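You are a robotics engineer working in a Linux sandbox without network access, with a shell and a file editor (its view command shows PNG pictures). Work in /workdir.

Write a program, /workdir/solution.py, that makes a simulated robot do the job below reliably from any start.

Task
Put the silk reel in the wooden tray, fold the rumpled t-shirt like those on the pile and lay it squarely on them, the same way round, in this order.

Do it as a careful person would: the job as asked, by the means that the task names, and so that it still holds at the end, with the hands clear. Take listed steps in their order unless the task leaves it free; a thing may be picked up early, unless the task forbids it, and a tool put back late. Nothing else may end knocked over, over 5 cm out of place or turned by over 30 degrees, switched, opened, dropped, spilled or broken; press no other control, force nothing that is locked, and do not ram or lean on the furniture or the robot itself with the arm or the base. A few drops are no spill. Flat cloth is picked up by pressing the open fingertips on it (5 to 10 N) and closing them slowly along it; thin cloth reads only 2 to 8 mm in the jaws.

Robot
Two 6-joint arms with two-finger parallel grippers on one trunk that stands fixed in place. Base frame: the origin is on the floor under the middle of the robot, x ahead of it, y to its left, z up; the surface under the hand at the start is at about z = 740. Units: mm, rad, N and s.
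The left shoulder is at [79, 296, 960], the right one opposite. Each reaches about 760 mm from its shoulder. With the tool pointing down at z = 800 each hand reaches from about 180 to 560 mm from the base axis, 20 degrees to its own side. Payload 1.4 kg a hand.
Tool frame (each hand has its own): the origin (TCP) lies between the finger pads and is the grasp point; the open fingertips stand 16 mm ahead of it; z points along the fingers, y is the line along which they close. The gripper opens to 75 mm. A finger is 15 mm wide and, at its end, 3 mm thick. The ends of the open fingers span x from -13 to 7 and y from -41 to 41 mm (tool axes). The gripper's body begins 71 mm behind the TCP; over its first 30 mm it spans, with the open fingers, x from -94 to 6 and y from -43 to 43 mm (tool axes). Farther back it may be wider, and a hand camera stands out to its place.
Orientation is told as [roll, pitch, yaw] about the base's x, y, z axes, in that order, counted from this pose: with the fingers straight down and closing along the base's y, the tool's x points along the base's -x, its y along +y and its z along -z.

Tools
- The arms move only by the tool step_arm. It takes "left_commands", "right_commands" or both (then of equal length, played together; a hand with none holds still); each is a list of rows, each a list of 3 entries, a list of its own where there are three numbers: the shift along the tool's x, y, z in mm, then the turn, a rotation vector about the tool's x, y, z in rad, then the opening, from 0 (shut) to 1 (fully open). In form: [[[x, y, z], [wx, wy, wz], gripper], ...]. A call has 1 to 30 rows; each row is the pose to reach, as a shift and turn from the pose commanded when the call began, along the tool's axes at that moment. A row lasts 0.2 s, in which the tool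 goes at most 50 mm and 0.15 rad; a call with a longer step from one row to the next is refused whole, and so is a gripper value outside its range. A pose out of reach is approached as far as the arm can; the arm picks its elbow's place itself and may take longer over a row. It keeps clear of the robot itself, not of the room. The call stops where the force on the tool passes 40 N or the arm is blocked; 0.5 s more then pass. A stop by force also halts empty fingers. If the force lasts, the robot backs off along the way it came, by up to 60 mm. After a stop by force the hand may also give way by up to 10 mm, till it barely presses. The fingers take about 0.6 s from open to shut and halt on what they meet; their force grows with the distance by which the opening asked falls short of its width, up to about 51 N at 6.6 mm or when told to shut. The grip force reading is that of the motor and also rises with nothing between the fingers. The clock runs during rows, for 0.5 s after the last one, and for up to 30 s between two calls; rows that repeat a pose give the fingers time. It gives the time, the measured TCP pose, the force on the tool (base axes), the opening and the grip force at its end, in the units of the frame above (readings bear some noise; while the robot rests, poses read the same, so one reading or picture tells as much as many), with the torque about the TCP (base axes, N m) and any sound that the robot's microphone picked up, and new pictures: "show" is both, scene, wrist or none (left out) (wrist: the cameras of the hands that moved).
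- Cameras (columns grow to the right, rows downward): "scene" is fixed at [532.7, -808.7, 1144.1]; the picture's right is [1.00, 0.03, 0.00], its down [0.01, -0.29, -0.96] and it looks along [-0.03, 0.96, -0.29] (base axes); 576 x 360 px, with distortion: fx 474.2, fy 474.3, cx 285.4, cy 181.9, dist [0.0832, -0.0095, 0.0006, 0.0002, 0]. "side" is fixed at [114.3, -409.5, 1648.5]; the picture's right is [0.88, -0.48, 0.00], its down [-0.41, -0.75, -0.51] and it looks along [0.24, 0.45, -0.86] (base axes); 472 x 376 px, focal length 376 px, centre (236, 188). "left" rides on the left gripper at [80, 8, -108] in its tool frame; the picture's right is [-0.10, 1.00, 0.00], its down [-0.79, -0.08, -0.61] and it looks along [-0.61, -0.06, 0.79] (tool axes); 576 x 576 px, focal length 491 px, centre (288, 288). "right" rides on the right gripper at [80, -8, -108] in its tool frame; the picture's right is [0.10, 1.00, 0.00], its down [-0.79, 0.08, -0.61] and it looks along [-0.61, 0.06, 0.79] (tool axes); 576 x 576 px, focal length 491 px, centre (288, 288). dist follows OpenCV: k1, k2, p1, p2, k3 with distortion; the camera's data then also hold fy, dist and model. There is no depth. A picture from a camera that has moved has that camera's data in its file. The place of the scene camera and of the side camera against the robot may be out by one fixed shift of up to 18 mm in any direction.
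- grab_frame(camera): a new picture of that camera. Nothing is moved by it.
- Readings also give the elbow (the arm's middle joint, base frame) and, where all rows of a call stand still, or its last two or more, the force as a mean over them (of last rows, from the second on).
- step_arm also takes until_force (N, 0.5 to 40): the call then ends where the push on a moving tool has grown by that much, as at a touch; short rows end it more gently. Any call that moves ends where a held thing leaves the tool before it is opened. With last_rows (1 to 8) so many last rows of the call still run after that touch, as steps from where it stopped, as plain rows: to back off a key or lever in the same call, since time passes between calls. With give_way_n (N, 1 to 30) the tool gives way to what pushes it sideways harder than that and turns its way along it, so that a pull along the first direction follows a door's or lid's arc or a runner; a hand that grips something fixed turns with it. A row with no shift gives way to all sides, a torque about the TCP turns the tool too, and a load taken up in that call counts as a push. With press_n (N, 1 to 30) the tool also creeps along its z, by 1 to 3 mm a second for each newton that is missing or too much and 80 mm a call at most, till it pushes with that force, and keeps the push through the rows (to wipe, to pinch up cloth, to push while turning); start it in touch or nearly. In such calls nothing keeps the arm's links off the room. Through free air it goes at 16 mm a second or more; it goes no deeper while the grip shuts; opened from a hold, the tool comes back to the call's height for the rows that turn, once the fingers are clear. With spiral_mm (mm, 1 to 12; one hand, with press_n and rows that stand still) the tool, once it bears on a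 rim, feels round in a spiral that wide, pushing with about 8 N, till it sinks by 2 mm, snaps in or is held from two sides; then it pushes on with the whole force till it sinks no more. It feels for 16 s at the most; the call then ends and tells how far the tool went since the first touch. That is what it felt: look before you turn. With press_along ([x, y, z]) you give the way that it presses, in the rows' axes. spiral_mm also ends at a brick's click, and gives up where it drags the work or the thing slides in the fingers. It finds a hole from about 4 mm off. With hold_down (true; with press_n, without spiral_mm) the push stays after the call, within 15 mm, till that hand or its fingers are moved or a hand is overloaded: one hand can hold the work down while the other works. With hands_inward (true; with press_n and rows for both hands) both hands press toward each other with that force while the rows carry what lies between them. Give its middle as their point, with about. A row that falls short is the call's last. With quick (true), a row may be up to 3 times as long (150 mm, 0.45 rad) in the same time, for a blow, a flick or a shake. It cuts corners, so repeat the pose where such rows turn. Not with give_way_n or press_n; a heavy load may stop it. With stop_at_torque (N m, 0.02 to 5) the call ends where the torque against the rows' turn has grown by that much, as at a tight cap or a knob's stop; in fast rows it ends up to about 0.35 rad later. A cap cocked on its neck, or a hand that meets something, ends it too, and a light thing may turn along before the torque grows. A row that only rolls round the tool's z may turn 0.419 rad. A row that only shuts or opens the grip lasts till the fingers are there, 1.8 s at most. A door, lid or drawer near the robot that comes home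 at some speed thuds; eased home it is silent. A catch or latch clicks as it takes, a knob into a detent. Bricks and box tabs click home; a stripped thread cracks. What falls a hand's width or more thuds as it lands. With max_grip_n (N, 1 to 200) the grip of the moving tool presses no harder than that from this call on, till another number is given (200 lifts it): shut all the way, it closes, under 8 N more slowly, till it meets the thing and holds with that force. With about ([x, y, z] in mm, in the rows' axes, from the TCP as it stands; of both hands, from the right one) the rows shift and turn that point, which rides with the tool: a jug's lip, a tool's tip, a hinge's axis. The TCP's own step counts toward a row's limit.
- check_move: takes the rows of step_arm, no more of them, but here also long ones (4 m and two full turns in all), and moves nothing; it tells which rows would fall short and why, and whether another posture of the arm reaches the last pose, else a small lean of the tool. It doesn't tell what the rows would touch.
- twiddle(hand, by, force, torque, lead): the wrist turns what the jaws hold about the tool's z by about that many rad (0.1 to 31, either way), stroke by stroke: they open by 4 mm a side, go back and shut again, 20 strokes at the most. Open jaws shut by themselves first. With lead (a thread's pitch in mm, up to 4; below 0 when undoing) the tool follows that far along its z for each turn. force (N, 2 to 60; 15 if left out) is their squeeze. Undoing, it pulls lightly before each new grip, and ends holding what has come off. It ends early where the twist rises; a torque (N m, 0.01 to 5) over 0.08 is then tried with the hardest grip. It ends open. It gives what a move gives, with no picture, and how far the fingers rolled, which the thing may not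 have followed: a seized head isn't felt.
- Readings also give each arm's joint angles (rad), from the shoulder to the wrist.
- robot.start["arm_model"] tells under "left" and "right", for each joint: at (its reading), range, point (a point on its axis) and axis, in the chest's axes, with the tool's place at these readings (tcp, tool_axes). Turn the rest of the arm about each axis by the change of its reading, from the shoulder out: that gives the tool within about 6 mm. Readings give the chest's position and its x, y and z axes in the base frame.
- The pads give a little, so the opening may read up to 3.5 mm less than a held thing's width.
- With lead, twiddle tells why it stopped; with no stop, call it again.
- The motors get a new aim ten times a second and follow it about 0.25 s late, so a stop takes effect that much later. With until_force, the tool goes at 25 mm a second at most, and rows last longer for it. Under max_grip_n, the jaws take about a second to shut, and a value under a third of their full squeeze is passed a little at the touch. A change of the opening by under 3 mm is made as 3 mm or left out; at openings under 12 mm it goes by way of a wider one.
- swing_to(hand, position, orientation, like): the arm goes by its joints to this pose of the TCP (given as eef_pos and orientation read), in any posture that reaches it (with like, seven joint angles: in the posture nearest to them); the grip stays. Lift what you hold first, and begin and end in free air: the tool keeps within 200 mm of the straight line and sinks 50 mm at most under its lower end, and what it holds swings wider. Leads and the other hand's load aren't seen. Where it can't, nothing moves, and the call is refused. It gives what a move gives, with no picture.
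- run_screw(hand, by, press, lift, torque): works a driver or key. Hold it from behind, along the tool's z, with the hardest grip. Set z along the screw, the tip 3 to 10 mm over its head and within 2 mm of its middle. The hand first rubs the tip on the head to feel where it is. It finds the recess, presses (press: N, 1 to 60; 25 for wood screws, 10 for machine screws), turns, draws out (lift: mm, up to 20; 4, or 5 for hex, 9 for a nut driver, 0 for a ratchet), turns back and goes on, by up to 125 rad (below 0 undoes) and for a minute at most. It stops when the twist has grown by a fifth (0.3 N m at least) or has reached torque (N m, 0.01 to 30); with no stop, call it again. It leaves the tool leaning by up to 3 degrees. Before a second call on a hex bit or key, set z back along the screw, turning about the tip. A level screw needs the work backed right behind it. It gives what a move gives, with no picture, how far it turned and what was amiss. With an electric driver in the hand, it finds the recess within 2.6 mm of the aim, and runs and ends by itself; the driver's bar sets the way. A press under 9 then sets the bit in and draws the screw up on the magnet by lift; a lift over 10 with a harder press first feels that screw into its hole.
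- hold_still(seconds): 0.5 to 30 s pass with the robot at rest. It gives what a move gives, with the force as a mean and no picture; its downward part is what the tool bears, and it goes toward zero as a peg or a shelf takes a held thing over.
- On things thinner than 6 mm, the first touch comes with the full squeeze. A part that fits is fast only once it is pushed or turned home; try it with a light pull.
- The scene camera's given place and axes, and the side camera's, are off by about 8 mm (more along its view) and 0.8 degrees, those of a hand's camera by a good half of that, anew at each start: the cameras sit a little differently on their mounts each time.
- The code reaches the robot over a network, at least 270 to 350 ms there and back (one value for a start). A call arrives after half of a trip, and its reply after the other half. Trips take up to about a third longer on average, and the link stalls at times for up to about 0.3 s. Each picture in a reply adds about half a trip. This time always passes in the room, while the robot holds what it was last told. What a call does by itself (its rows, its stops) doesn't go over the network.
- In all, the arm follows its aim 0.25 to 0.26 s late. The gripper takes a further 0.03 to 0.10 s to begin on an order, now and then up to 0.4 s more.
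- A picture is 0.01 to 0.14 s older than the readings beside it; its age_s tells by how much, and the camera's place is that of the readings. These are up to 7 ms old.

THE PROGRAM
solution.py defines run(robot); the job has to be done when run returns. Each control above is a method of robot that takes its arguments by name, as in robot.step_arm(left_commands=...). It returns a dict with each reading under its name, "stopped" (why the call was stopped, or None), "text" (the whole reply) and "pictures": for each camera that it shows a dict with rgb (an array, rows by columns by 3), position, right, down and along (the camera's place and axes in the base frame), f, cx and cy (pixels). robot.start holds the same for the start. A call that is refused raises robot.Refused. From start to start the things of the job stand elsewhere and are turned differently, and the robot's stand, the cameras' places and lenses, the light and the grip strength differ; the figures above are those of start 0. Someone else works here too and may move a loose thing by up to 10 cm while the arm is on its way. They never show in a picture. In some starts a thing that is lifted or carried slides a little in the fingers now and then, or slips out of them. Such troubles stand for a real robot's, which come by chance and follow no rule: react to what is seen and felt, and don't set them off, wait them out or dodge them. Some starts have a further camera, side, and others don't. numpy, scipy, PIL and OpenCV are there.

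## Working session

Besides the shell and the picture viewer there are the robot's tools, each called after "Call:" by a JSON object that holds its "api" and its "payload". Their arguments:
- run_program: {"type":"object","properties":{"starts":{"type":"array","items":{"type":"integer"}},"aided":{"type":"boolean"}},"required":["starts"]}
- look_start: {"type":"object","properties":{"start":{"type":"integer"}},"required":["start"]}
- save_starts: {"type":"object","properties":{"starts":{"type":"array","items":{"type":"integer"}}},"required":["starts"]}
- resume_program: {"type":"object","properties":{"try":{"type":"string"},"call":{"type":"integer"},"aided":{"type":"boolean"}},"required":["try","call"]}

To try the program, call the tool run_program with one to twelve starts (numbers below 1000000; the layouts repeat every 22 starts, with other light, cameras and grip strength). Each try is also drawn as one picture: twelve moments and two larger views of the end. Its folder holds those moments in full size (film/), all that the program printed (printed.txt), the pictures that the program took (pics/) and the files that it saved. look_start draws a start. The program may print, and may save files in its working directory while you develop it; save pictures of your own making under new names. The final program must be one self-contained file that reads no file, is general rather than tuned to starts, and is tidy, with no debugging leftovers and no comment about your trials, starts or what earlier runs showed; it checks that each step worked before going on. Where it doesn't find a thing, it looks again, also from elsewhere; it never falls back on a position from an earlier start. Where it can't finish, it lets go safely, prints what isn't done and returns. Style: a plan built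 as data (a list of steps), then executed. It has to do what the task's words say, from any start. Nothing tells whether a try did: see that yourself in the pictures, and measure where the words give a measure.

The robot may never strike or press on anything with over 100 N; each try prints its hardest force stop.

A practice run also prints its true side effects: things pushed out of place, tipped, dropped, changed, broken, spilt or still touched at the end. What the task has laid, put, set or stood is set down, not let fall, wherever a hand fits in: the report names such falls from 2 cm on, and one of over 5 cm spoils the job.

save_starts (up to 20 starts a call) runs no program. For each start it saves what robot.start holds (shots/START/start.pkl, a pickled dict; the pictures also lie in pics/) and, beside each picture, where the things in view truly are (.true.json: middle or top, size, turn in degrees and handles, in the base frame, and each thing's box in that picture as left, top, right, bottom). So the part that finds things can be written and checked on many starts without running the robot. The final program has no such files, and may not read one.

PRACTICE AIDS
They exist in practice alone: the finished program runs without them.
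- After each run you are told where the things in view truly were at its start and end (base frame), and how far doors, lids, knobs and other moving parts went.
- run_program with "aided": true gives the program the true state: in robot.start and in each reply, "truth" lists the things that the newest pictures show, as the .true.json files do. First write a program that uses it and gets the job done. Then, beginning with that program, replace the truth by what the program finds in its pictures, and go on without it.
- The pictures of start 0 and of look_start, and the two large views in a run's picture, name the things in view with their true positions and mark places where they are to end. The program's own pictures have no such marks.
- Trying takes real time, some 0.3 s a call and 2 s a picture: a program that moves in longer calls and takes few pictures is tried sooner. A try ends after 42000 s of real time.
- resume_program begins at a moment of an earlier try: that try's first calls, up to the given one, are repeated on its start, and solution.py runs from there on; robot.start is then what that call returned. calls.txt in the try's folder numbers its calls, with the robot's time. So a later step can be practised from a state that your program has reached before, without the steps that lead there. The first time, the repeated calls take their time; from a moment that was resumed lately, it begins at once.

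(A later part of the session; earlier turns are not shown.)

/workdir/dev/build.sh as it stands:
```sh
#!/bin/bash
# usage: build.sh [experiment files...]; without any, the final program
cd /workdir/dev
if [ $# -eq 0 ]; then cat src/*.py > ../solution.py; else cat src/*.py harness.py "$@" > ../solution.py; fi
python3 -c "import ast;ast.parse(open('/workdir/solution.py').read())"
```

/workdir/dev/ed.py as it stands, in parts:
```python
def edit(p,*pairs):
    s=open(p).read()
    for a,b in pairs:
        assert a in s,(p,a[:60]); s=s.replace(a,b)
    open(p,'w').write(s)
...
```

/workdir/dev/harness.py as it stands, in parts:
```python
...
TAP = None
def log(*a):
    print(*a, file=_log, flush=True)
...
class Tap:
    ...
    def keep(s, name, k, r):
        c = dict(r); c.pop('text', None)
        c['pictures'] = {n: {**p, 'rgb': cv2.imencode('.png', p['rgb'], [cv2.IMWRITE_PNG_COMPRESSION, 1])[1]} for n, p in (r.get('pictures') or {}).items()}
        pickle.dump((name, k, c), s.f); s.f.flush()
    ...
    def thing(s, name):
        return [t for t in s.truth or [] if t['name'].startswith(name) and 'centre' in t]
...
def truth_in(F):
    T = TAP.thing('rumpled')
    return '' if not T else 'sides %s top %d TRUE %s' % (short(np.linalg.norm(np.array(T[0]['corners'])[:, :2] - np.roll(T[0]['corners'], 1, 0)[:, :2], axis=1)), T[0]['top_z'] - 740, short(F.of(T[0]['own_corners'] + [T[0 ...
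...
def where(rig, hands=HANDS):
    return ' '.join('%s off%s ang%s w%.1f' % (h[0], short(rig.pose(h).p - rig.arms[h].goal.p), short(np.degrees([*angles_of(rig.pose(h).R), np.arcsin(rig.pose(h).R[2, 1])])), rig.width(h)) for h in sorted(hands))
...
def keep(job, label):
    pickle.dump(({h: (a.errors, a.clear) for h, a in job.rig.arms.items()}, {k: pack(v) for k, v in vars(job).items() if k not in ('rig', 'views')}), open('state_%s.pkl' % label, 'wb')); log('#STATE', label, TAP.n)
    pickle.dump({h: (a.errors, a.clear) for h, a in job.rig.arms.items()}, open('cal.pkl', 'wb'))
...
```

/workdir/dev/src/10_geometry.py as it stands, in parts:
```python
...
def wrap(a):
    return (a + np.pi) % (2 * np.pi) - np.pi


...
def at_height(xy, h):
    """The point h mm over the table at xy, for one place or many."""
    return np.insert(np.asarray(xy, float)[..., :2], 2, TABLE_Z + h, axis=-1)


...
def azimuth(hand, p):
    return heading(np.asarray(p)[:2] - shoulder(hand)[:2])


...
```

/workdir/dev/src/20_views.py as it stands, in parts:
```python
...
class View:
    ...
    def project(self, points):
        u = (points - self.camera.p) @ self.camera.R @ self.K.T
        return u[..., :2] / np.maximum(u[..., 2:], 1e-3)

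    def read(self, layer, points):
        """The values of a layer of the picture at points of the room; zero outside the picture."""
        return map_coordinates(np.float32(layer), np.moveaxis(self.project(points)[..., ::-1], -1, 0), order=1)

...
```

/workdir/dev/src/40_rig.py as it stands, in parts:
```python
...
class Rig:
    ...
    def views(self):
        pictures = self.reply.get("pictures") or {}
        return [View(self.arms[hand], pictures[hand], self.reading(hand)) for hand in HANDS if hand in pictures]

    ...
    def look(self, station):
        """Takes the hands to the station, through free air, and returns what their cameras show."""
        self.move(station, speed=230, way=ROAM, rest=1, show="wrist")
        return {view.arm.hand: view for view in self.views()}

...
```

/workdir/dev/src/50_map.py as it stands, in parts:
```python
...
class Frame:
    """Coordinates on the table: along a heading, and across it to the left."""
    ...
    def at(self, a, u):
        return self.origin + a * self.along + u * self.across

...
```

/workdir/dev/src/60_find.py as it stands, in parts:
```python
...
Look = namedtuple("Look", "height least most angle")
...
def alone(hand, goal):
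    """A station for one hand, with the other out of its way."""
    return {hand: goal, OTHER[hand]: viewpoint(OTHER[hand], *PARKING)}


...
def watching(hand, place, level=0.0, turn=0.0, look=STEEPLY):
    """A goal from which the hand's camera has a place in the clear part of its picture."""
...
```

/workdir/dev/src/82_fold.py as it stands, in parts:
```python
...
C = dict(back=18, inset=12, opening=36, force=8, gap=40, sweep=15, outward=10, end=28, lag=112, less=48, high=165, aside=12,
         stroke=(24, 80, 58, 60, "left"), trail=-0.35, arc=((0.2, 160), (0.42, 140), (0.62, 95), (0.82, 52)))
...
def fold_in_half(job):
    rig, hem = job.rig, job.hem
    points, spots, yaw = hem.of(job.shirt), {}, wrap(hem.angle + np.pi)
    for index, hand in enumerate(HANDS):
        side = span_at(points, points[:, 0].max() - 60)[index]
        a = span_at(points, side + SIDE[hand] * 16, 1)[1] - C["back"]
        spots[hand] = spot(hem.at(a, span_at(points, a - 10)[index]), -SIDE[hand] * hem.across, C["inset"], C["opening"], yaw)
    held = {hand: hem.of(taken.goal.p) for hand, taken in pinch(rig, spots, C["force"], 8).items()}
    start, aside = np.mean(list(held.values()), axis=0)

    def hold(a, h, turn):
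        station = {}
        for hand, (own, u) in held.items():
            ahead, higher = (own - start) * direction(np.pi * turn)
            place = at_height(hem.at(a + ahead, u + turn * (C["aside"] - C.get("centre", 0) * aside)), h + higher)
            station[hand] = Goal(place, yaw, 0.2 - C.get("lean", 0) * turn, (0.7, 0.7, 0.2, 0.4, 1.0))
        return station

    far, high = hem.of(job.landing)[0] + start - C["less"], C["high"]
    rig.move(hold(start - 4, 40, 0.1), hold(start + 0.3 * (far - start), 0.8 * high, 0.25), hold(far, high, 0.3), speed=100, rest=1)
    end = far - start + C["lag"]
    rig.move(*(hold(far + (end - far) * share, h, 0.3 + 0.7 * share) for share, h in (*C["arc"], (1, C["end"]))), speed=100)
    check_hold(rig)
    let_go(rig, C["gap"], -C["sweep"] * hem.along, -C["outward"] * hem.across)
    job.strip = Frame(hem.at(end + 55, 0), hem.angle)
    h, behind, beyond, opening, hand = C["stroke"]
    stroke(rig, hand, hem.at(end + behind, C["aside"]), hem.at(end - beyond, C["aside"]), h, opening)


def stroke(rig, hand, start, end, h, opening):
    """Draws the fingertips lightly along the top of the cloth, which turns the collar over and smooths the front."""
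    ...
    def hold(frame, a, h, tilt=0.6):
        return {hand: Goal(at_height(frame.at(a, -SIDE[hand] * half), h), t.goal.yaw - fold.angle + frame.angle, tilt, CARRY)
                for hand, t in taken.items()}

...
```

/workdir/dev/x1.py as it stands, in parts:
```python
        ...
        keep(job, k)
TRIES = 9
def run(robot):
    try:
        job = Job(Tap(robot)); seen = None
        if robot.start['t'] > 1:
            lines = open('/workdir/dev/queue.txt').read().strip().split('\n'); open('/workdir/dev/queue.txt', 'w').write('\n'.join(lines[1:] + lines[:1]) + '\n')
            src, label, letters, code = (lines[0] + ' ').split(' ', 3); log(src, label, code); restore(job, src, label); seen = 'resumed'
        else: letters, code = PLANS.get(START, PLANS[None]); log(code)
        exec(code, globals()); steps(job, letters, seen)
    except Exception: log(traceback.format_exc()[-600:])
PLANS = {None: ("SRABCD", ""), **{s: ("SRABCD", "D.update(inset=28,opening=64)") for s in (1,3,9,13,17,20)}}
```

```bash
cd /workdir/dev && cat src/20_views.py src/40_rig.py src/50_map.py
```

```text
# ---------------------------------------------------------------- pictures

CLEAR_OF_GRIPPER = [(0, 0), (575, 0), (575, 290), (450, 165), (385, 165), (385, 380),
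                    (205, 380), (205, 165), (130, 165), (0, 300)]
Colours = namedtuple("Colours", "table cloth wood red")


def surrounded(mask, votes, width):
    """The patches of a mask for which the votes in and about them add up to more than nothing."""
    patches = cv2.connectedComponents(cv2.dilate(np.uint8(mask), np.ones((2 * width + 1, 2 * width + 1))))[1]
    return mask & (np.bincount(patches.ravel(), votes.ravel()) > 0)[patches]


def classify(rgb):
    """Sorts the pixels by colour into green table, yellow cloth with its print, brown wood and red thread."""
    r, g, b = cv2.split(cv2.GaussianBlur(rgb, (0, 0), 1.0).astype(np.float32) + 4)
    redness, yellowness = np.log(r / g), np.log(g / b)
    table = (redness < -0.07) & (yellowness < 0.2)
    cloth = (redness > -0.1) & (yellowness > np.maximum(0.18, 0.1 + 1.25 * redness))
    glare = (g > 222) & (r > 222) & ~cloth
    cloth |= surrounded(glare, np.float32(cloth) - table, 3) | glare & (yellowness > 0.04)
    red = redness > np.maximum(0.4, 0.34 + 0.75 * yellowness)
    printed = surrounded(red, (cloth - 0.55) * ~red, 10)
    wood = (redness > 0.16) & (redness < 0.7) & (yellowness > 0.03) & (yellowness < 1.15 * redness)
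    return Colours(table, cloth | printed, wood & ~red, red & ~printed)


class View:
    """A picture from a hand's camera, with the arm's readings at that moment."""

    def __init__(self, arm, picture, reading):
        self.arm, self.rgb, self.colours = arm, picture["rgb"], classify(picture["rgb"])
        self.K = np.array([[picture["f"], 0, picture["cx"] - 0.5], [0, picture["f"], picture["cy"] - 0.5], [0, 0, 1]])
        self.q = inverse(arm.hand, reading)
        self.torques = weight_torques(arm.hand, self.q)
        axes = np.column_stack([picture["right"], picture["down"], picture["along"]])
        self.mount = Pose(reading.R.T @ (picture["position"] - reading.p), reading.R.T @ axes)
        self.camera = self.camera_with(arm.errors)
        self.jaws_open = arm.opening == OPEN

    def clear(self):
        """The part of the picture that neither the fingers nor what they hold can hide."""
        mask = self.arm.clear.copy()
        mask[[0, -1]] = mask[:, [0, -1]] = 0
        if not self.jaws_open:
            mask[198:, 170:406] = 0
        return mask

    def camera_with(self, errors):
        tool = forward(self.arm.hand, bent(self.q, self.torques, errors))[0]
        mount = remounted(self.mount, errors)
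        return Pose(tool.p + tool.R @ mount.p, tool.R @ mount.R)

    def rays(self, pixels):
        pixels = np.asarray(pixels, float).reshape(-1, 2)
        return np.column_stack([pixels, np.ones(len(pixels))]) @ np.linalg.inv(self.K).T

    def to_plane(self, pixels, h=0.0):
        """Where the pixels lie if they show something h mm over the table."""
        d = self.rays(pixels) @ self.camera.R.T
        return self.camera.p[:2] + d[:, :2] * ((TABLE_Z + h - self.camera.p[2]) / np.minimum(d[:, 2:], -1e-3))

    def project(self, points):
        u = (points - self.camera.p) @ self.camera.R @ self.K.T
        return u[..., :2] / np.maximum(u[..., 2:], 1e-3)

    def read(self, layer, points):
        """The values of a layer of the picture at points of the room; zero outside the picture."""
        return map_coordinates(np.float32(layer), np.moveaxis(self.project(points)[..., ::-1], -1, 0), order=1)

    def homography(self, origin, step, h=0.0):
        """From a grid over the table (columns along x, rows along y) to the picture."""
        c = self.camera.p
        return self.K @ self.camera.R.T @ np.array([[step, 0, origin[0] - c[0]], [0, step, origin[1] - c[1]],
                                                    [0, 0, TABLE_Z + h - c[2]]])

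    def warp(self, image, origin, size, step, h=0.0):
        return cv2.warpPerspective(image, self.homography(origin, step, h), size,
                                   flags=cv2.WARP_INVERSE_MAP | cv2.INTER_LINEAR)

    def depths(self, h=0.0):
        """For each pixel, how far ahead of the camera the level h mm over the table lies."""
        a = self.camera.R[2] @ np.linalg.inv(self.K)
        rows, columns = np.ogrid[:self.rgb.shape[0], :self.rgb.shape[1]]
        slope = np.minimum(a[0] * columns + a[1] * rows + a[2], -1e-3)
        return ((TABLE_Z + h - self.camera.p[2]) / slope).astype(np.float32)


# ---------------------------------------------------------------- moving the arms

ROW_TIME, ROW_SHIFT, ROW_TURN = 0.2, 46.0, 0.135
JOINT_STIFFNESS = np.array([80.0, 80.0, 80.0, 10.0, 10.0, 10.0])        # N m per rad
JOINT_FRICTION = np.array([0.004, 0.013, 0.008, 0.007, 0.006, 0.006])   # by which a joint trails its command, in rad


class Arm:
    """What is known of one arm: its errors, the angles q that it should read, and those that it was told."""

    def __init__(self, hand, q, opening):
        self.hand, self.opening = hand, opening
        self.errors, self.clear, self.side_room = USUAL_ERRORS.copy(), None, SIDE_ROOM
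        self.pile, self.held_from = PLATFORM, None
        self.rest_at(q)

    def rest_at(self, q):
        self.q = self.told = q
        tip = self.true_pose(q)
        yaw, tilt = angles_of(tip.R)
        self.goal = Goal(tip.p, q[0] + wrap(yaw - q[0]), tilt, LOOK)

    def true_pose(self, q):
        return forward(self.hand, bent(q, weight_torques(self.hand, q), self.errors))[0]

    def leading(self, path):
        """The commands for a path: they run ahead of it by as much as friction holds the joints back."""
        lead, commands = np.clip(self.told - self.q, -JOINT_FRICTION, JOINT_FRICTION), []
        for before, q in zip([self.q, *path], path):
            lead = np.clip(lead + 1.5 * (q - before), -JOINT_FRICTION, JOINT_FRICTION)
            commands.append(q + lead)
        return commands

    def pressing(self, force):
        """The command that presses the fingertips straight down where they are."""
        tip, origins, frames = forward(self.hand, self.q)
        torques = load_torques(origins, frames, tip.p, force)
        return self.q + torques / JOINT_STIFFNESS + JOINT_FRICTION * np.tanh(torques / 0.1)

    def rows(self, commands, openings):
        start, poses = forward(self.hand, self.told)[0], forward(self.hand, np.array(commands))[0]
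        shifts = (poses.p - poses.R @ TIP - start.p + start.R @ TIP) @ start.R
        return [[shift.tolist(), turn.tolist(), float(opening / OPEN)]
                for shift, turn, opening in zip(shifts, rotvec(start.R.T @ poses.R), openings)]


class Rig:
    """Both arms, moved together along planned paths."""

    def __init__(self, robot):
        self.robot, self.reply = robot, robot.start
        self.arms = {hand: Arm(hand, inverse(hand, self.reading(hand)), OPEN if self.width(hand) > 40 else 0.0)
                     for hand in HANDS}

    def reading(self, hand):
        R = Rotation.from_euler("xyz", self.reply[hand + "_orientation"]).as_matrix() @ DOWN
        return Pose(np.array(self.reply[hand + "_eef_pos"]) + R @ TIP, R)

    def pose(self, hand):
        """Where the fingertips truly are."""
        return self.arms[hand].true_pose(inverse(hand, self.reading(hand)))

    def width(self, hand):
        return self.reply[hand + "_gripper_width"]

    def views(self):
        pictures = self.reply.get("pictures") or {}
        return [View(self.arms[hand], pictures[hand], self.reading(hand)) for hand in HANDS if hand in pictures]

    def restart(self, hands=HANDS):
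        """Sets the commands to where the hands are, so that shifts count from a known pose."""
        for hand in hands:
            pose = self.reading(hand)
            self.arms[hand].rest_at(inverse(hand, pose))
            try:
                self.reply = self.robot.swing_to(hand=hand, position=(pose.p - pose.R @ TIP).tolist(),
                                                 orientation=Rotation.from_matrix(pose.R @ DOWN).as_euler("xyz").tolist())
            except self.robot.Refused:
                continue

    def play(self, commands, openings=None, **options):
        """Runs one call, with a row for each command. Raises Stopped if it is cut short."""
        for hand, track in commands.items():
            arm = self.arms[hand]
            widths = (openings or {}).get(hand, [arm.opening] * len(track))
            options[hand + "_commands"] = arm.rows(track, widths)
            arm.told, arm.opening = track[-1], widths[-1]
        self.reply = self.robot.step_arm(**options)
        stopped = self.reply["stopped"] or next((key for key in self.reply if "out of reach" in key), None)
        if stopped:
            self.restart(commands)
            raise Stopped(stopped)

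    def in_rows(self, path, speed):
        """The commands of both arms for a path, at steps that fit into a row."""
        knots, needs = {}, []
        for index, (hand, arm) in enumerate(self.arms.items()):
            coarse = [arm.told, *arm.leading(path[:, index])]
            knots[hand] = resampled(coarse, np.arange(len(coarse)), np.linspace(0, len(path), 8 * len(path) + 1))
            tips = forward(hand, knots[hand])[0]
            needs += [np.linalg.norm(np.diff(tips.p - tips.R @ TIP, axis=0), axis=1) / min(speed * ROW_TIME, ROW_SHIFT),
                      np.linalg.norm(rotvec(tips.R[:-1].swapaxes(1, 2) @ tips.R[1:]), axis=1) / ROW_TURN]
        times = np.r_[0, np.cumsum(np.max(needs, axis=0) + 1e-4)]
        rows = np.linspace(0, times[-1], int(times[-1]) + 2)[1:]
        return {hand: resampled(knots[hand], times, rows) for hand in HANDS}

    def in_reach(self, commands):
        count = len(commands["left"])
        picked = np.unique(np.linspace(0, count - 1, min(count, 30)).round().astype(int))
        rows = {hand + "_commands": arm.rows(commands[hand][picked], [arm.opening] * 30) for hand, arm in self.arms.items()}
        return "fall short" not in self.robot.check_move(**rows)["text"]

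    def plan(self, stations, way, speed):
        """The knots, path and commands of the first way on which the arms keep well apart, else of the best one."""
        detours, best, widest = [()], None, -np.inf
        if way is ROAM:
            parked = {hand: viewpoint(hand, *PARKING) for hand in stations[0]}
            detours += [(parked,)] + [(parked, {hand: goal}) for hand, goal in stations[0].items() if len(parked) > 1]
        for margin, detour in product((0, 12, 28), detours):
            knots = knots_through(self.arms, (*detour, *stations), way)
            path = smooth_path(self.arms, knots, margin)
            commands = self.in_rows(path, speed)
            gap = ball_gaps(*(ball_centres(hand, commands[hand]) for hand in HANDS), RADII, RADII).min()
            if gap > widest + 3 and self.in_reach(commands):
                best, widest = (knots, path, commands), gap
            if widest > 15:
                break
        if not best:
            raise Trouble("the arms find no way")
        return best

    def move(self, *stations, speed=200, way=None, rest=0, show="none", **options):
        """Takes the hands through the stations, each a goal for one hand or both."""
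        knots, path, commands = self.plan(stations, way, speed)
        count = len(commands["left"])
        rows = np.minimum(np.arange(count + rest), count - 1)
        parts = np.array_split(rows, -(-len(rows) // 30))
        for part in parts:
            self.play({hand: commands[hand][part] for hand in HANDS}, show=show if part is parts[-1] else "none", **options)
        for index, (hand, arm) in enumerate(self.arms.items()):
            arm.q, arm.goal = path[-1, index], knots[hand][-1]

    def set_jaws(self, hands, openings, **options):
        """Steps the jaws through the openings while the hands stand still."""
        self.play({hand: [self.arms[hand].told] * len(openings) for hand in hands},
                  {hand: openings for hand in hands}, **options)

    def look(self, station):
        """Takes the hands to the station, through free air, and returns what their cameras show."""
        self.move(station, speed=230, way=ROAM, rest=1, show="wrist")
        return {view.arm.hand: view for view in self.views()}

    def backed_off(self, station, distance):
        """The station with each hand drawn back along its fingers."""
        whole = {hand: station.get(hand, arm.goal) for hand, arm in self.arms.items()}
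        axes = {hand: self.arms[hand].true_pose(q).R[:, 2] for hand, q in zip(HANDS, postures(self.arms, [whole])[0][0])}
        return {hand: goal._replace(p=goal.p - distance * axes[hand], slack=(*goal.slack[:3], 0.1, goal.slack[4]),
                                    tilt=np.arctan2(axes[hand][:2] @ direction(goal.yaw), -axes[hand][2]))
                for hand, goal in station.items()}

    def goals(self, hands=HANDS):
        return {hand: self.arms[hand].goal for hand in hands}

    def open_with_next_move(self, hands=HANDS, opening=OPEN):
        for hand in hands:
            self.arms[hand].opening = opening



def check_hold(rig, hands=HANDS, least=0.6):
    for hand in hands:
        if rig.width(hand) < least:
            raise Trouble(f"the {hand} hand is empty")


def let_go_safely(rig):
    """Takes what the hands hold back to where it lay, opens them there and lifts them clear."""
    shut = {hand: arm.held_from for hand, arm in rig.arms.items() if arm.opening == 0 and arm.held_from}
    loaded = {hand: goal for hand, goal in shut.items() if rig.width(hand) > 0.6}
    empty = {hand: arm.goal for hand, arm in rig.arms.items() if hand not in loaded and arm.goal.p[2] < TABLE_Z + 90}

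    def lay_back():
        rig.move(lifted(loaded, 60), lifted(loaded, 15), speed=120, way=CARRY)
        rig.move(loaded, speed=40)

    def open_jaws(hands):
        for hand in hands:
            rig.set_jaws([hand], [min(rig.width(hand) + 20, OPEN)])

    for hands, action in ((empty, lambda: open_jaws(empty)), (empty, lambda: rig.move(lifted(empty, 90, CARRY))),
                          (loaded, lay_back), (loaded, lambda: open_jaws(loaded)),
                          (loaded, lambda: rig.move(lifted(rig.goals(loaded), 90, CARRY)))):
        try:
            if hands:
                action()
        except (Trouble, rig.robot.Refused) as trouble:
            print("While letting go:", trouble)
    rig.open_with_next_move()

# ---------------------------------------------------------------- maps of the table

MAP_ORIGIN, MAP_SIZE, MAP_STEP = np.array([100.0, -760.0]), (400, 760), 2.0


def to_cells(xy):
    return (np.asarray(xy, float)[..., :2] - MAP_ORIGIN) / MAP_STEP


def to_places(cells):
    return np.asarray(cells, float) * MAP_STEP + MAP_ORIGIN


def solid(mask, radius):
    """The mask without its parts that are too thin to hold a disc."""
    size = 2 * int(round(radius / MAP_STEP)) + 1
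    return cv2.morphologyEx(np.uint8(mask), cv2.MORPH_OPEN, cv2.getStructuringElement(cv2.MORPH_ELLIPSE, (size, size))) > 0


def painted(outline):
    mask = np.zeros(MAP_SIZE[::-1], np.uint8)
    cv2.fillPoly(mask, [np.round(to_cells(outline)).astype(np.int32)], 1)
    return mask


def outlines(mask, least=0.0):
    """The outer outlines of a mask's patches from the least area on, the largest first."""
    found = [to_places(c[:, 0]) for c in cv2.findContours(np.uint8(mask), cv2.RETR_EXTERNAL, cv2.CHAIN_APPROX_NONE)[0]]
    return sorted((outline for outline in found if area(outline) >= least), key=area, reverse=True)


def area(outline):
    return cv2.contourArea(np.asarray(outline, np.float32))


def clearance(mask):
    """For each cell, how far it lies outside the mask; inside it is negative."""
    inside, outside = (cv2.distanceTransform(np.uint8(m), cv2.DIST_L2, cv2.DIST_MASK_PRECISE) for m in (mask > 0, mask == 0))
    return (outside - inside + np.where(mask > 0, 0.5, -0.5)) * MAP_STEP


def read_map(layer, places):
    return map_coordinates(layer, np.moveaxis(to_cells(places)[..., ::-1], -1, 0), order=1, mode="nearest")


class TableMap:
    """Several views merged as seen from above, at the level h mm over the table.

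    A thing that stands up hides the table behind it from some views, so a sight of bare table counts most."""

    def __init__(self, views, h=2.0):
        votes = np.zeros(MAP_SIZE[::-1] + (5,), np.float32)
        for view in views:
            depths = view.depths(h)
            weight = view.clear() * (depths < 900) * (300 / depths) ** 3
            layers = np.dstack([*view.colours, np.ones_like(weight)]) * weight[..., None]
            votes += view.warp(layers.astype(np.float32), MAP_ORIGIN, MAP_SIZE, MAP_STEP, h)
        self.seen = votes[..., 4] > 0
        winner = (votes * [3, 1, 1, 1, 0.01]).argmax(axis=2)
        self.table, self.cloth, self.wood, self.red = (self.seen & (winner == k) for k in range(4))

    def taken(self):
        """Where something other than bare table was seen."""
        return solid(self.seen & ~self.table, 4)


class Frame:
    """Coordinates on the table: along a heading, and across it to the left."""

    def __init__(self, origin, angle):
        self.origin, self.angle = np.array(origin, float)[:2], angle
        self.along, self.across = self.axes = np.array([direction(angle), direction(angle + np.pi / 2)])

    def at(self, a, u):
        return self.origin + a * self.along + u * self.across

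    def placed(self, points):
        return self.origin + np.asarray(points) @ self.axes

    def of(self, points):
        return (np.asarray(points)[..., :2] - self.origin) @ self.axes.T


def dotted(corners, spacing=8.0):
    """Points at even steps along a chain of corners."""
    lengths = np.r_[0, np.cumsum(np.linalg.norm(np.diff(corners, axis=0), axis=1))]
    return resampled(corners, lengths, np.linspace(0, lengths[-1], int(lengths[-1] / spacing) + 1))


def fit_edge(shape, outline, origins, angles):
    """The frame, near one of the origins and angles, that lays a shape on the outline; and the mean miss."""
    distance, points = clearance(painted(outline)), dotted(shape)
    turns = np.array([points @ Frame((0, 0), angle).axes for angle in angles])
    misses = np.minimum(abs(read_map(distance, origins[:, None, None] + turns)), 20).mean(axis=2)
    i, j = np.unravel_index(misses.argmin(), misses.shape)
    fit = least_squares(lambda x: read_map(distance, Frame(x[:2], x[2]).placed(points)), [*origins[i], angles[j]],
                        loss="soft_l1", f_scale=2, x_scale=[1, 1, 0.01])
    return Frame(fit.x[:2], fit.x[2]), float(abs(fit.fun).mean())


def box(size):
    """Points round a rectangle about the origin."""
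    return dotted(np.array([(1, 1), (-1, 1), (-1, -1), (1, -1), (1, 1)]) * size / 2)
```

```bash
cd /workdir/dev && cat src/60_find.py src/70_reel.py; grep '#STATE B' ../runs/066_*/log.txt; cat rec.py; wc -l src/*
```

```text
# ---------------------------------------------------------------- looking for things

# Viewpoints for either hand: distance from the shoulder, inward swing, height, tilt and turn (mm and degrees).
SURVEY = [(230, -15, 195, -15, 0), (300, -12, 250, 0, 0), (330, 15, 200, 10, 85), (400, 10, 150, 0, 40),
          (400, 10, 150, 0, -40), (480, 20, 180, 15, 0), (320, 33, 245, 0, 0), (230, 35, 195, -15, 0)]
OUTSKIRTS = [(250, 0, 230, 10, 80), (420, -5, 220, 15, 60), (500, 0, 220, 20, 0), (380, 25, 260, 20, -30)]
PARKING = (300, -12, 250, 0, 0)

# Ways to watch a place: the fingertips' height, their least and greatest tilt, and the place's angle off their axis.
Look = namedtuple("Look", "height least most angle")
STEEPLY, ASLANT, PAST_A_LOAD = Look(210, -0.3, 0.2, 0.48), Look(150, 0.3, 0.4, 0.48), Look(230, -0.1, 0.4, 0.29)

REEL_RADIUS, REEL_LENGTH = 16.5, 42.0
TRAY_SIZE, TRAY_HEIGHT, TRAY_FLOOR = np.array([130.0, 110.0]), 20.0, 5.0
PILE_HEIGHT = 42.0
FOLDED = np.array([(-114, 0), (-114, 92), (88, 92), (114, 57), (102, 35), (102, -35), (114, -57), (88, -92),
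                   (-114, -92), (-114, 0)], float)       # outline of a folded shirt, the collar ahead

Sight = namedtuple("Sight", "frame sure lying", defaults=(False,))


def viewpoint(hand, radius, inward, height, tilt, turn):
    swing = -SIDE[hand] * np.radians(inward)
    place = shoulder(hand)[:2] + radius * direction(swing)
    return Goal(at_height(place, height), swing + SIDE[hand] * np.radians(turn), np.radians(tilt), LOOK)


def alone(hand, goal):
    """A station for one hand, with the other out of its way."""
    return {hand: goal, OTHER[hand]: viewpoint(OTHER[hand], *PARKING)}


def nearer_hand(place):
    return min(HANDS, key=lambda hand: reach(hand, place))


def watching(hand, place, level=0.0, turn=0.0, look=STEEPLY):
    """A goal from which the hand's camera has a place in the clear part of its picture."""
    h, yaw = look.height + 0.6 * level, azimuth(hand, place) + turn
    tilt = np.clip((reach(hand, place) - 520) / 460, look.least, look.most)
    camera, ray = np.array([(82, 0, -124), (-np.sin(look.angle), 0, np.cos(look.angle))]) @ attitude(yaw, tilt).T
    middle = camera - ray * (h - level + camera[2]) / ray[2]
    return Goal(at_height(place - middle[:2], h), yaw, tilt, LOOK)


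def gaze(rig, viewpoints):
    return [view for v in viewpoints for view in rig.look({hand: viewpoint(hand, *v) for hand in HANDS}).values()]


def inspect(rig, hand, place, level=0.0, look=STEEPLY):
    """Views of a place from the two sides that suit the arm best."""
    turns = np.arange(-1.6, 1.7, 0.2)
    stations = [alone(hand, watching(hand, place, level, turn, look)) for turn in turns]
    costs = postures(rig.arms, stations)[1] + 3 * turns ** 2
    first = np.argmin(costs[:-4] + costs[4:])
    return [rig.look(stations[index])[hand] for index in (first, first + 4)]


def locate(rig, name, find, last, level, look=STEEPLY, hand=None):
    """Looks closely where a thing was last seen. Follows it if it has moved, and searches the table if it is gone."""
    searches, place = [SURVEY, OUTSKIRTS, SURVEY], last and last.frame.origin
    for _ in range(8):
        if place is not None:
            sight = find(inspect(rig, hand or nearer_hand(place), place, level, look))
            if sight and sight.sure and norm(sight.frame.origin - place) < 50:
                return sight
        elif searches:
            sight = find(gaze(rig, searches.pop(0)))
        place = sight and sight.frame.origin
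    raise Trouble(f"the {name} is not to be seen")


def find_tray(views):
    """The frame of the tray, along its longer side."""
    for outline in outlines(solid(TableMap(views, TRAY_HEIGHT).wood, 5), 3000):
        middle, sides, degrees = cv2.minAreaRect(np.float32(outline))
        if min(sides) > 55 and max(sides) < 175 and middle[0] > TABLE_FRONT:
            frame = Frame(middle, np.radians(degrees + 90 * (sides[1] > sides[0])))
            return Sight(frame, np.all(abs(np.sort(sides)[::-1] - TRAY_SIZE) < 16))
    return None


def reel_surface():
    """Points on an upright reel about its middle, their normals, and which of them lie on the thread."""
    ring = np.array([[*direction(angle), 0] for angle in np.arange(16) * np.pi / 8])
    up = np.tile([0.0, 0.0, 1.0], (16, 1))
    bands = [(14.5 * ring + z * up, ring) for z in (-14, -5, 5, 13)]
    bands += [(radius * ring + end * REEL_LENGTH / 2 * up, end * up) for end in (-1, 1) for radius in (8, 14.5)]
    points, normals = map(np.vstack, zip(*bands))
    return points, normals, normals[:, 2] == 0


def reel_match(views, middles, axes):
    """For each of the middles, the share of the reel's visible surface that has the right colour in the views."""
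    points, normals, thread = reel_surface()
    points, right, total = middles[:, None] + points @ axes.T, 0.0, 1e-6
    for view in views:
        weight = np.maximum(normals @ axes.T @ unit(view.camera.p - middles.mean(axis=0)) - 0.25, 0)
        weight = weight * view.read(view.clear(), points)
        red, table = (view.read(layer, points) for layer in (view.colours.red, view.colours.table))
        right = right + np.sum(weight * np.where(thread, red, 1 - red - table), axis=1)
        total = total + weight.sum(axis=1)
    return right / (total + 1)


def find_reel(views):
    """The reel, standing or lying; a lying reel's frame runs along its axis."""
    best, sight = 0.55, None
    stances = [(False, 0.0)] + [(True, angle) for angle in np.arange(8) * np.pi / 8]
    patches = outlines(solid(TableMap(views, 12).red, 2), 80)
    for patch in [patch for patch in patches if area(patch) < 2500 and patch[:, 0].min() > TABLE_FRONT][:8]:
        for lying, angle in stances:
            axes, middle = turned(2, angle) @ turned(1, lying * np.pi / 2), patch.mean(axis=0)
            for step in (5.0, 1.0):
                places = middle + step * np.mgrid[-4:5, -4:5].reshape(2, -1).T
                match = reel_match(views, at_height(places, REEL_RADIUS if lying else REEL_LENGTH / 2), axes)
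                middle = places[match > match.max() - 0.015].mean(axis=0)
            if match.max() > best:
                best, sight = match.max(), Sight(Frame(middle, angle), match.max() > 0.75, lying)
    return sight


def find_pile(views):
    """The frame of the pile's top shirt, toward its collar."""
    for outline in outlines(solid(TableMap(views, PILE_HEIGHT - 8).cloth, 4), 15000):
        if area(outline) < 60000:
            middle, _, degrees = cv2.minAreaRect(np.float32(outline))
            frame, miss = fit_edge(FOLDED, outline, np.array([middle]), np.radians(degrees + np.arange(0, 360, 90)))
            return Sight(frame, miss < 6)
    return None


# ---------------------------------------------------------------- the reel

EASY_REACH, GRASP_HEIGHT, CARRY_HEIGHT = 650.0, 24.0, 100.0
FIRM = (0.5, 0.5, 0.1, 0.03, 0.02)


def see_reel(job):
    job.reel = locate(job.rig, "silk reel", find_reel, job.reel, REEL_LENGTH / 2, ASLANT)


def see_tray(job, look=STEEPLY, hand=None):
    job.tray = locate(job.rig, "tray", find_tray, job.tray, TRAY_HEIGHT, look, hand)


def sees_reel_and_tray(job):
    see_tray(job)
    see_reel(job)
    return True


def reel_is_in_tray(job):
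    see_reel(job)
    see_tray(job)
    return bool(np.all(abs(job.tray.frame.of(job.reel.frame.origin)) < TRAY_SIZE / 2 - REEL_RADIUS))


def halfway_place(job):
    """A bare place that both hands reach."""
    places = np.mgrid[400:721:10, -250:251:10].reshape(2, -1).T.astype(float)
    farthest = np.max([np.linalg.norm(places - shoulder(hand)[:2], axis=1) for hand in HANDS], axis=0)
    room = read_map(clearance(job.room.taken() | ~solid(job.room.seen, 10)), places)
    return places[np.argmin(crowding(room, 55, 10) + crowding(-farthest, -560, 60))]


def reel_hold(hand, place, floor, yaw, tilt):
    """The goal at which the pads lie beside a reel that rests at the place."""
    return Goal(at_height(place, floor + GRASP_HEIGHT) + TIP[2] * attitude(yaw, tilt)[:, 2], yaw, tilt, FIRM)


def best_hold(rig, hand, reel, target):
    """The yaws at the reel and at the target, and the one tilt for both, that suit the arm best."""
    start = reel.frame.origin
    yaw = facing(hand, start, reel.frame.angle + np.pi / 2) if reel.lying else azimuth(hand, start)
    choices = [(yaw, azimuth(hand, target) + turn, tilt) for turn in (0, -0.6, 0.6, -1.2, 1.2)
               for tilt in (0.3, 0.45, 0.6, 0.75)]
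    costs = [postures(rig.arms, [alone(hand, reel_hold(hand, place, 0, choice[end], choice[2])) for choice in choices])[1]
             for end, place in enumerate((start, target))]
    return choices[np.argmin(sum(costs) + [abs(choice[1] - azimuth(hand, target)) for choice in choices])]


def take_reel(job, hand, floor, yaw, tilt):
    rig, place = job.rig, job.reel.frame.origin
    above = rig.backed_off({hand: reel_hold(hand, place, floor, yaw, tilt)}, 120)[hand]
    seen = find_reel([rig.look(alone(hand, above))[hand]])
    if not seen or norm(seen.frame.origin - place) > 24:
        raise Trouble("the reel is no longer where it was")
    hold = {hand: reel_hold(hand, (place + seen.frame.origin) / 2, floor, yaw, tilt)}
    rig.move(rig.backed_off(hold, 60), hold, speed=100, rest=1)
    rig.arms[hand].held_from = hold[hand]
    rig.set_jaws([hand], [50.0, 42.0, 0.0])
    rig.move(lifted(hold, CARRY_HEIGHT), speed=120)
    check_hold(rig, [hand], REEL_RADIUS)


def is_over_tray(job, view):
    """Whether the view shows no bare table where the tray should be."""
    inside = np.mgrid[-1:1:15j, -1:1:15j].reshape(2, -1).T * (TRAY_SIZE / 2 - 8)
    points = at_height(job.tray.frame.placed(inside), TRAY_HEIGHT / 2)
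    return view.read(view.colours.table & (view.clear() > 0), points).mean() < 0.04


def carry_reel(job):
    """Takes the reel toward the tray; where no hand reaches both, to a place from which the other hand can.

    Returns whether it went all the way."""
    rig, start, tray = job.rig, job.reel.frame.origin, job.tray.frame.origin
    hand = min(HANDS, key=lambda hand: max(reach(hand, start), reach(hand, tray)))
    direct = reach(hand, tray) < EASY_REACH and reach(hand, start) < EASY_REACH + 70
    direct = direct or nearer_hand(start) == nearer_hand(tray) or reach(nearer_hand(tray), start) < EASY_REACH + 40
    hand, target = (hand, tray) if direct else (nearer_hand(start), halfway_place(job))
    yaw, end_yaw, tilt = best_hold(rig, hand, job.reel, target)
    lower = (REEL_LENGTH / 2 - REEL_RADIUS) * job.reel.lying
    take_reel(job, hand, -lower, yaw, tilt)
    for _ in range(4):
        hold = {hand: reel_hold(hand, target, TRAY_FLOOR * direct - lower - 1, end_yaw, tilt)}
        view = rig.look(lifted(hold, CARRY_HEIGHT))[hand]
        check_hold(rig, [hand], REEL_RADIUS)
        if not direct or is_over_tray(job, view):
            break
        see_tray(job, PAST_A_LOAD, hand)
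        target = job.tray.frame.origin
    else:
        raise Trouble("the hand does not get over the tray")
    job.reel = job.reel._replace(frame=Frame(target, end_yaw))
    rig.move(lifted(hold, 15), speed=120)
    rig.arms[hand].held_from = hold[hand]
    rig.move(hold, speed=40, rest=1)
    rig.set_jaws([hand], [42.0, 50.0])
    rig.move(rig.backed_off(hold, 60), lifted(rig.backed_off(hold, 60), 50), speed=120)
    rig.open_with_next_move()
    return direct


def put_reel_in_tray(job):
    if not carry_reel(job):
        see_reel(job)
        carry_reel(job)
../runs/066_start0/log.txt:#STATE B 120
../runs/066_start1/log.txt:#STATE B 100
../runs/066_start11/log.txt:#STATE B 105
../runs/066_start13/log.txt:#STATE B 103
../runs/066_start15/log.txt:#STATE B 104
../runs/066_start17/log.txt:#STATE B 117
../runs/066_start19/log.txt:#STATE B 121
../runs/066_start2/log.txt:#STATE B 123
../runs/066_start20/log.txt:#STATE B 106
../runs/066_start3/log.txt:#STATE B 98
../runs/066_start5/log.txt:#STATE B 123
../runs/066_start9/log.txt:#STATE B 105
import glob,pickle,time,sys,os
exec(''.join(open(f).read() for f in sorted(glob.glob('/workdir/dev/src/[0-8]*.py'))))
np.set_printoptions(precision=2,suppress=True,linewidth=170)
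from mont import mont
def load(run):
    f=open(f'/workdir/runs/{run}/rec.pkl','rb');R=[]
    while True:
        try: R.append(pickle.load(f))
        except EOFError: return R
def decoded(r):
    r=dict(r);r['pictures']={n:{**p,'rgb':cv2.imdecode(p['rgb'],1)} for n,p in r['pictures'].items()};return r
class Fake: pass
class Replay:
    def __init__(s,run,n=8):
        s.R=load(run);f=Fake();f.start=decoded(s.R[0][2]);s.rig=Rig(f)
        if os.path.exists(f'/workdir/runs/{run}/cal.pkl'):
            for h,(e,c) in pickle.load(open(f'/workdir/runs/{run}/cal.pkl','rb')).items(): s.rig.arms[h].errors,s.rig.arms[h].clear=e,c
        else: calibrate(s.rig.arms,s.views(range(n)))
    def views(s,idx):
        V=[]
        for i in idx:
            if 'left_eef_pos' in s.R[i][2]: s.rig.reply=decoded(s.R[i][2]);V+=s.rig.views()
        return V
def ortho(views,x0,x1,y0,y1,step=1.0,h=2.0,grid=50):
    size=(int((x1-x0)/step),int((y1-y0)/step));acc=np.zeros(size[::-1]+(3,),'f4');W=np.zeros(size[::-1],'f4')
    for v in views:
        d=v.depths(h);w=cv2.distanceTransform(np.pad(v.arm.clear[1:-1,1:-1],1),cv2.DIST_L2,3).clip(0,40)/40*(300/d)**4
        w=v.warp(w.astype('f4'),(x0,y0),size,step,h)**2;acc+=v.warp(v.rgb,(x0,y0),size,step,h)*w[...,None];W+=w
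    im=(acc/(W[...,None]+1e-12)).astype('u1')[...,::-1].transpose(1,0,2)[::-1,::-1].copy()
    if grid:
        for x in range(int(np.ceil(x0/grid)*grid),x1,grid):
            r=int((x1-x)/step)-1;im[r,::4]=255;cv2.putText(im,str(x),(2,r-2),0,.4,(255,255,255))
        for y in range(int(np.ceil(y0/grid)*grid),y1,grid):
            c=int((y1-y)/step)-1;im[::4,c]=255;cv2.putText(im,str(y),(c+2,12),0,.4,(255,255,255))
    return im
   27 src/00_head.py
  129 src/10_geometry.py
  164 src/12_paths.py
   88 src/20_views.py
  134 src/30_calib.py
  199 src/40_rig.py
  104 src/50_map.py
  132 src/60_find.py
  109 src/70_reel.py
  110 src/80_cloth.py
  210 src/82_fold.py
   75 src/90_plan.py
 1481 total
```

```bash
cd /workdir/dev && mkdir -p old/src4 && cp src/* old/src4/ && python3 - <<'E'
from ed import *
edit('src/82_fold.py',
('''hold(far, high, 0.3), speed=100, rest=1)
''','''hold(far, high, 0.3), speed=100, rest=2, show="wrist")
    hanging(job, rig.views())
'''),
('''    h, behind, beyond, opening, hand = C["stroke"]
    stroke(rig, hand, hem.at(end + behind, C["aside"]), hem.at(end - beyond, C["aside"]), h, opening)
''','''    released(job, Frame(hem.at(end, C["aside"]), hem.angle))
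'''))
s=open('x1.py').read()
s=s.replace("TRIES = 9\n",'''TRIES = 9
def hanging(job, views):
    for v in views: cv2.imwrite('h_%03d_%s.jpg' % (TAP.n, v.arm.hand[0]), v.rgb[..., ::-1])
    log('  hanging', TAP.n, where(job.rig), truth_in(job.hem))
def side_look(job, F, tag='v'):
    v = job.rig.look(alone('left', watching('left', F.at(25, 0), 20, wrap(F.angle + np.pi / 2 - azimuth('left', F.origin)), Look(45, 0.85, 0.85, 0.45))))['left']
    im = v.rgb[..., ::-1].copy()
    for a in range(-60, 121, 20):
        for h in (0, 20, 40, 60): cv2.circle(im, tuple(int(x) for x in v.project(at_height(F.at(a, 0), h))), 1 + (a == 0), (255, 0, 0), -1)
    cv2.imwrite('v_%03d_%s.jpg' % (TAP.n, tag), im[60:330])
    log('  side', truth_in(F), 'neck z', *[t['neck'][2] - 740 for t in TAP.thing('rumpled') if len(t['neck']) > 2])
def released(job, F):
    job.fold = F; keep(job, 'F'); side_look(job, F)
''')
open('x1.py','w').write(s)
E
./build.sh x1.py && for s in 0 3 13 2; do echo "066_start$s B C TRIES=1"; done > queue.txt; cat ed.py lr.sh
```

```text
def edit(p,*pairs):
    s=open(p).read()
    for a,b in pairs:
        assert a in s,(p,a[:60]); s=s.replace(a,b)
    open(p,'w').write(s)
def between(p,a,b,new):
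    s=open(p).read(); i=s.index(a); j=s.index(b,i) if b else len(s); open(p,'w').write(s[:i]+new+s[j:])
#!/bin/bash
# lr.sh first last pattern [width]
for n in $(seq $1 $2); do ./lg.sh $(printf %03d $n) "$3" ${4:-135} | sed "s/TRUE.*//; s/^== /== $n\//"; done
```

Call:
{"api": "resume_program", "payload": {"try": "066_start0", "call": 120, "aided": true}}

```text
start 0: the program ran to its end; ended at 260 s after 25 calls; force stops 0; side effects: none; picture: runs/067_start0/film.png
truly, at the start (base frame, mm): silk reel middle [666.0, -145.0, 761.0], turned -50.0 degrees; wooden tray top [285.0, 405.0, 744.0], turned -107.0 degrees; rumpled t-shirt middle [372.0, 119.0, 748.0], its own corners (two of the hem, then the upper outer ends) [[300.0, 270.0, 742.0], [173.0, 49.0, 742.0], [415.0, -121.0, 743.0], [429.0, 317.0, 741.0]], the middle of its top edge [547.0, 110.0, 742.0], 67% lying open; folded yellow t-shirt middle [338.0, -267.0, 771.0], turned -89.0 degrees; folded yellow t-shirt middle [349.0, -274.0, 750.0], turned -91.0 degrees; neck disc middle [319.0, -555.0, 744.0], turned -90.0 degrees; wooden tray middle [285.0, 405.0, 750.0], turned -107.0 degrees
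truly, at the end (base frame, mm): silk reel middle [290.0, 416.0, 766.0], turned 58.0 degrees; wooden tray top [285.0, 405.0, 744.0], turned -107.0 degrees; rumpled t-shirt middle [476.0, 5.0, 755.0], its own corners (two of the hem, then the upper outer ends) [[489.0, 101.0, 751.0], [545.0, 36.0, 746.0], [469.0, 65.0, 760.0], [499.0, 13.0, 745.0]], the middle of its top edge [511.0, -6.0, 768.0], 26% lying open; folded yellow t-shirt middle [338.0, -267.0, 771.0], turned -89.0 degrees; folded yellow t-shirt middle [349.0, -274.0, 750.0], turned -91.0 degrees; wooden tray middle [285.0, 405.0, 750.0], turned -107.0 degrees
```

Call:
{"api": "resume_program", "payload": {"try": "066_start3", "call": 98, "aided": true}}

```text
start 3: the program ran to its end; ended at 235 s after 28 calls; force stops 0; side effects: none; picture: runs/068_start3/film.png
truly, at the start (base frame, mm): silk reel middle [546.0, -187.0, 761.0], turned -90.0 degrees; wooden tray top [260.0, 352.0, 744.0], turned -127.0 degrees; rumpled t-shirt middle [408.0, 34.0, 748.0], its own corners (two of the hem, then the upper outer ends) [[295.0, 159.0, 742.0], [238.0, -90.0, 742.0], [519.0, -182.0, 743.0], [405.0, 241.0, 741.0]], the middle of its top edge [578.0, 77.0, 742.0], 67% lying open; folded yellow t-shirt middle [338.0, -367.0, 771.0], turned -89.0 degrees; folded yellow t-shirt middle [349.0, -374.0, 750.0], turned -91.0 degrees; wooden tray middle [260.0, 352.0, 750.0], turned -127.0 degrees
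truly, at the end (base frame, mm): silk reel middle [258.0, 367.0, 766.0], turned 42.0 degrees; wooden tray top [261.0, 354.0, 744.0], turned -127.0 degrees; rumpled t-shirt middle [487.0, -18.0, 754.0], its own corners (two of the hem, then the upper outer ends) [[453.0, 90.0, 751.0], [544.0, 18.0, 748.0], [501.0, 57.0, 752.0], [517.0, -6.0, 754.0]], the middle of its top edge [507.0, -23.0, 764.0], 28% lying open; folded yellow t-shirt middle [338.0, -367.0, 771.0], turned -89.0 degrees; folded yellow t-shirt middle [349.0, -374.0, 750.0], turned -91.0 degrees; wooden tray middle [261.0, 354.0, 750.0], turned -127.0 degrees
```

Call:
{"api": "resume_program", "payload": {"try": "066_start13", "call": 103, "aided": true}}

```text
start 13: the program ran to its end; ended at 244 s after 29 calls; force stops 0; side effects: none; picture: runs/069_start13/film.png
truly, at the start (base frame, mm): silk reel middle [580.0, -335.0, 761.0], turned -115.0 degrees; wooden tray top [361.0, 220.0, 744.0], turned -62.0 degrees; rumpled t-shirt middle [443.0, -45.0, 748.0], its own corners (two of the hem, then the upper outer ends) [[372.0, 107.0, 742.0], [244.0, -115.0, 742.0], [485.0, -285.0, 743.0], [501.0, 153.0, 741.0]], the middle of its top edge [618.0, -55.0, 742.0], 68% lying open; wooden tray middle [361.0, 220.0, 750.0], turned -62.0 degrees; folded yellow t-shirt middle [388.0, -467.0, 771.0], turned -89.0 degrees; folded yellow t-shirt middle [399.0, -474.0, 750.0], turned -91.0 degrees
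truly, at the end (base frame, mm): silk reel middle [364.0, 223.0, 766.0], turned -50.0 degrees; wooden tray top [361.0, 220.0, 744.0], turned -62.0 degrees; rumpled t-shirt middle [506.0, -141.0, 754.0], its own corners (two of the hem, then the upper outer ends) [[539.0, -81.0, 749.0], [578.0, -139.0, 745.0], [470.0, -66.0, 746.0], [559.0, -98.0, 747.0]], the middle of its top edge [504.0, -117.0, 769.0], 27% lying open; folded yellow t-shirt middle [388.0, -467.0, 771.0], turned -89.0 degrees; wooden tray middle [361.0, 220.0, 750.0], turned -62.0 degrees; folded yellow t-shirt middle [399.0, -474.0, 750.0], turned -91.0 degrees
```

Call:
{"api": "resume_program", "payload": {"try": "066_start2", "call": 123, "aided": true}}

```text
start 2: the program ran to its end; ended at 310 s after 56 calls; force stops 0; side effects: none; picture: runs/070_start2/film.png
truly, at the start (base frame, mm): silk reel middle [514.0, -280.0, 761.0], turned -87.0 degrees; wooden tray top [375.0, 512.0, 744.0], turned -126.0 degrees; rumpled t-shirt middle [383.0, 158.0, 748.0], its own corners (two of the hem, then the upper outer ends) [[304.0, 306.0, 742.0], [188.0, 79.0, 742.0], [438.0, -79.0, 743.0], [431.0, 359.0, 741.0]], the middle of its top edge [559.0, 158.0, 742.0], 67% lying open; folded yellow t-shirt middle [338.0, -267.0, 771.0], turned -89.0 degrees; folded yellow t-shirt middle [349.0, -274.0, 750.0], turned -91.0 degrees; neck disc middle [319.0, -555.0, 744.0], turned -90.0 degrees; wooden tray middle [375.0, 512.0, 750.0], turned -126.0 degrees
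truly, at the end (base frame, mm): silk reel middle [378.0, 510.0, 766.0], turned 4.0 degrees; wooden tray top [375.0, 512.0, 744.0], turned -126.0 degrees; rumpled t-shirt middle [500.0, -17.0, 754.0], its own corners (two of the hem, then the upper outer ends) [[543.0, 89.0, 751.0], [582.0, 19.0, 745.0], [484.0, 22.0, 750.0], [469.0, -41.0, 751.0]], the middle of its top edge [558.0, 75.0, 755.0], 27% lying open; folded yellow t-shirt middle [338.0, -267.0, 771.0], turned -89.0 degrees; folded yellow t-shirt middle [349.0, -274.0, 750.0], turned -91.0 degrees
```

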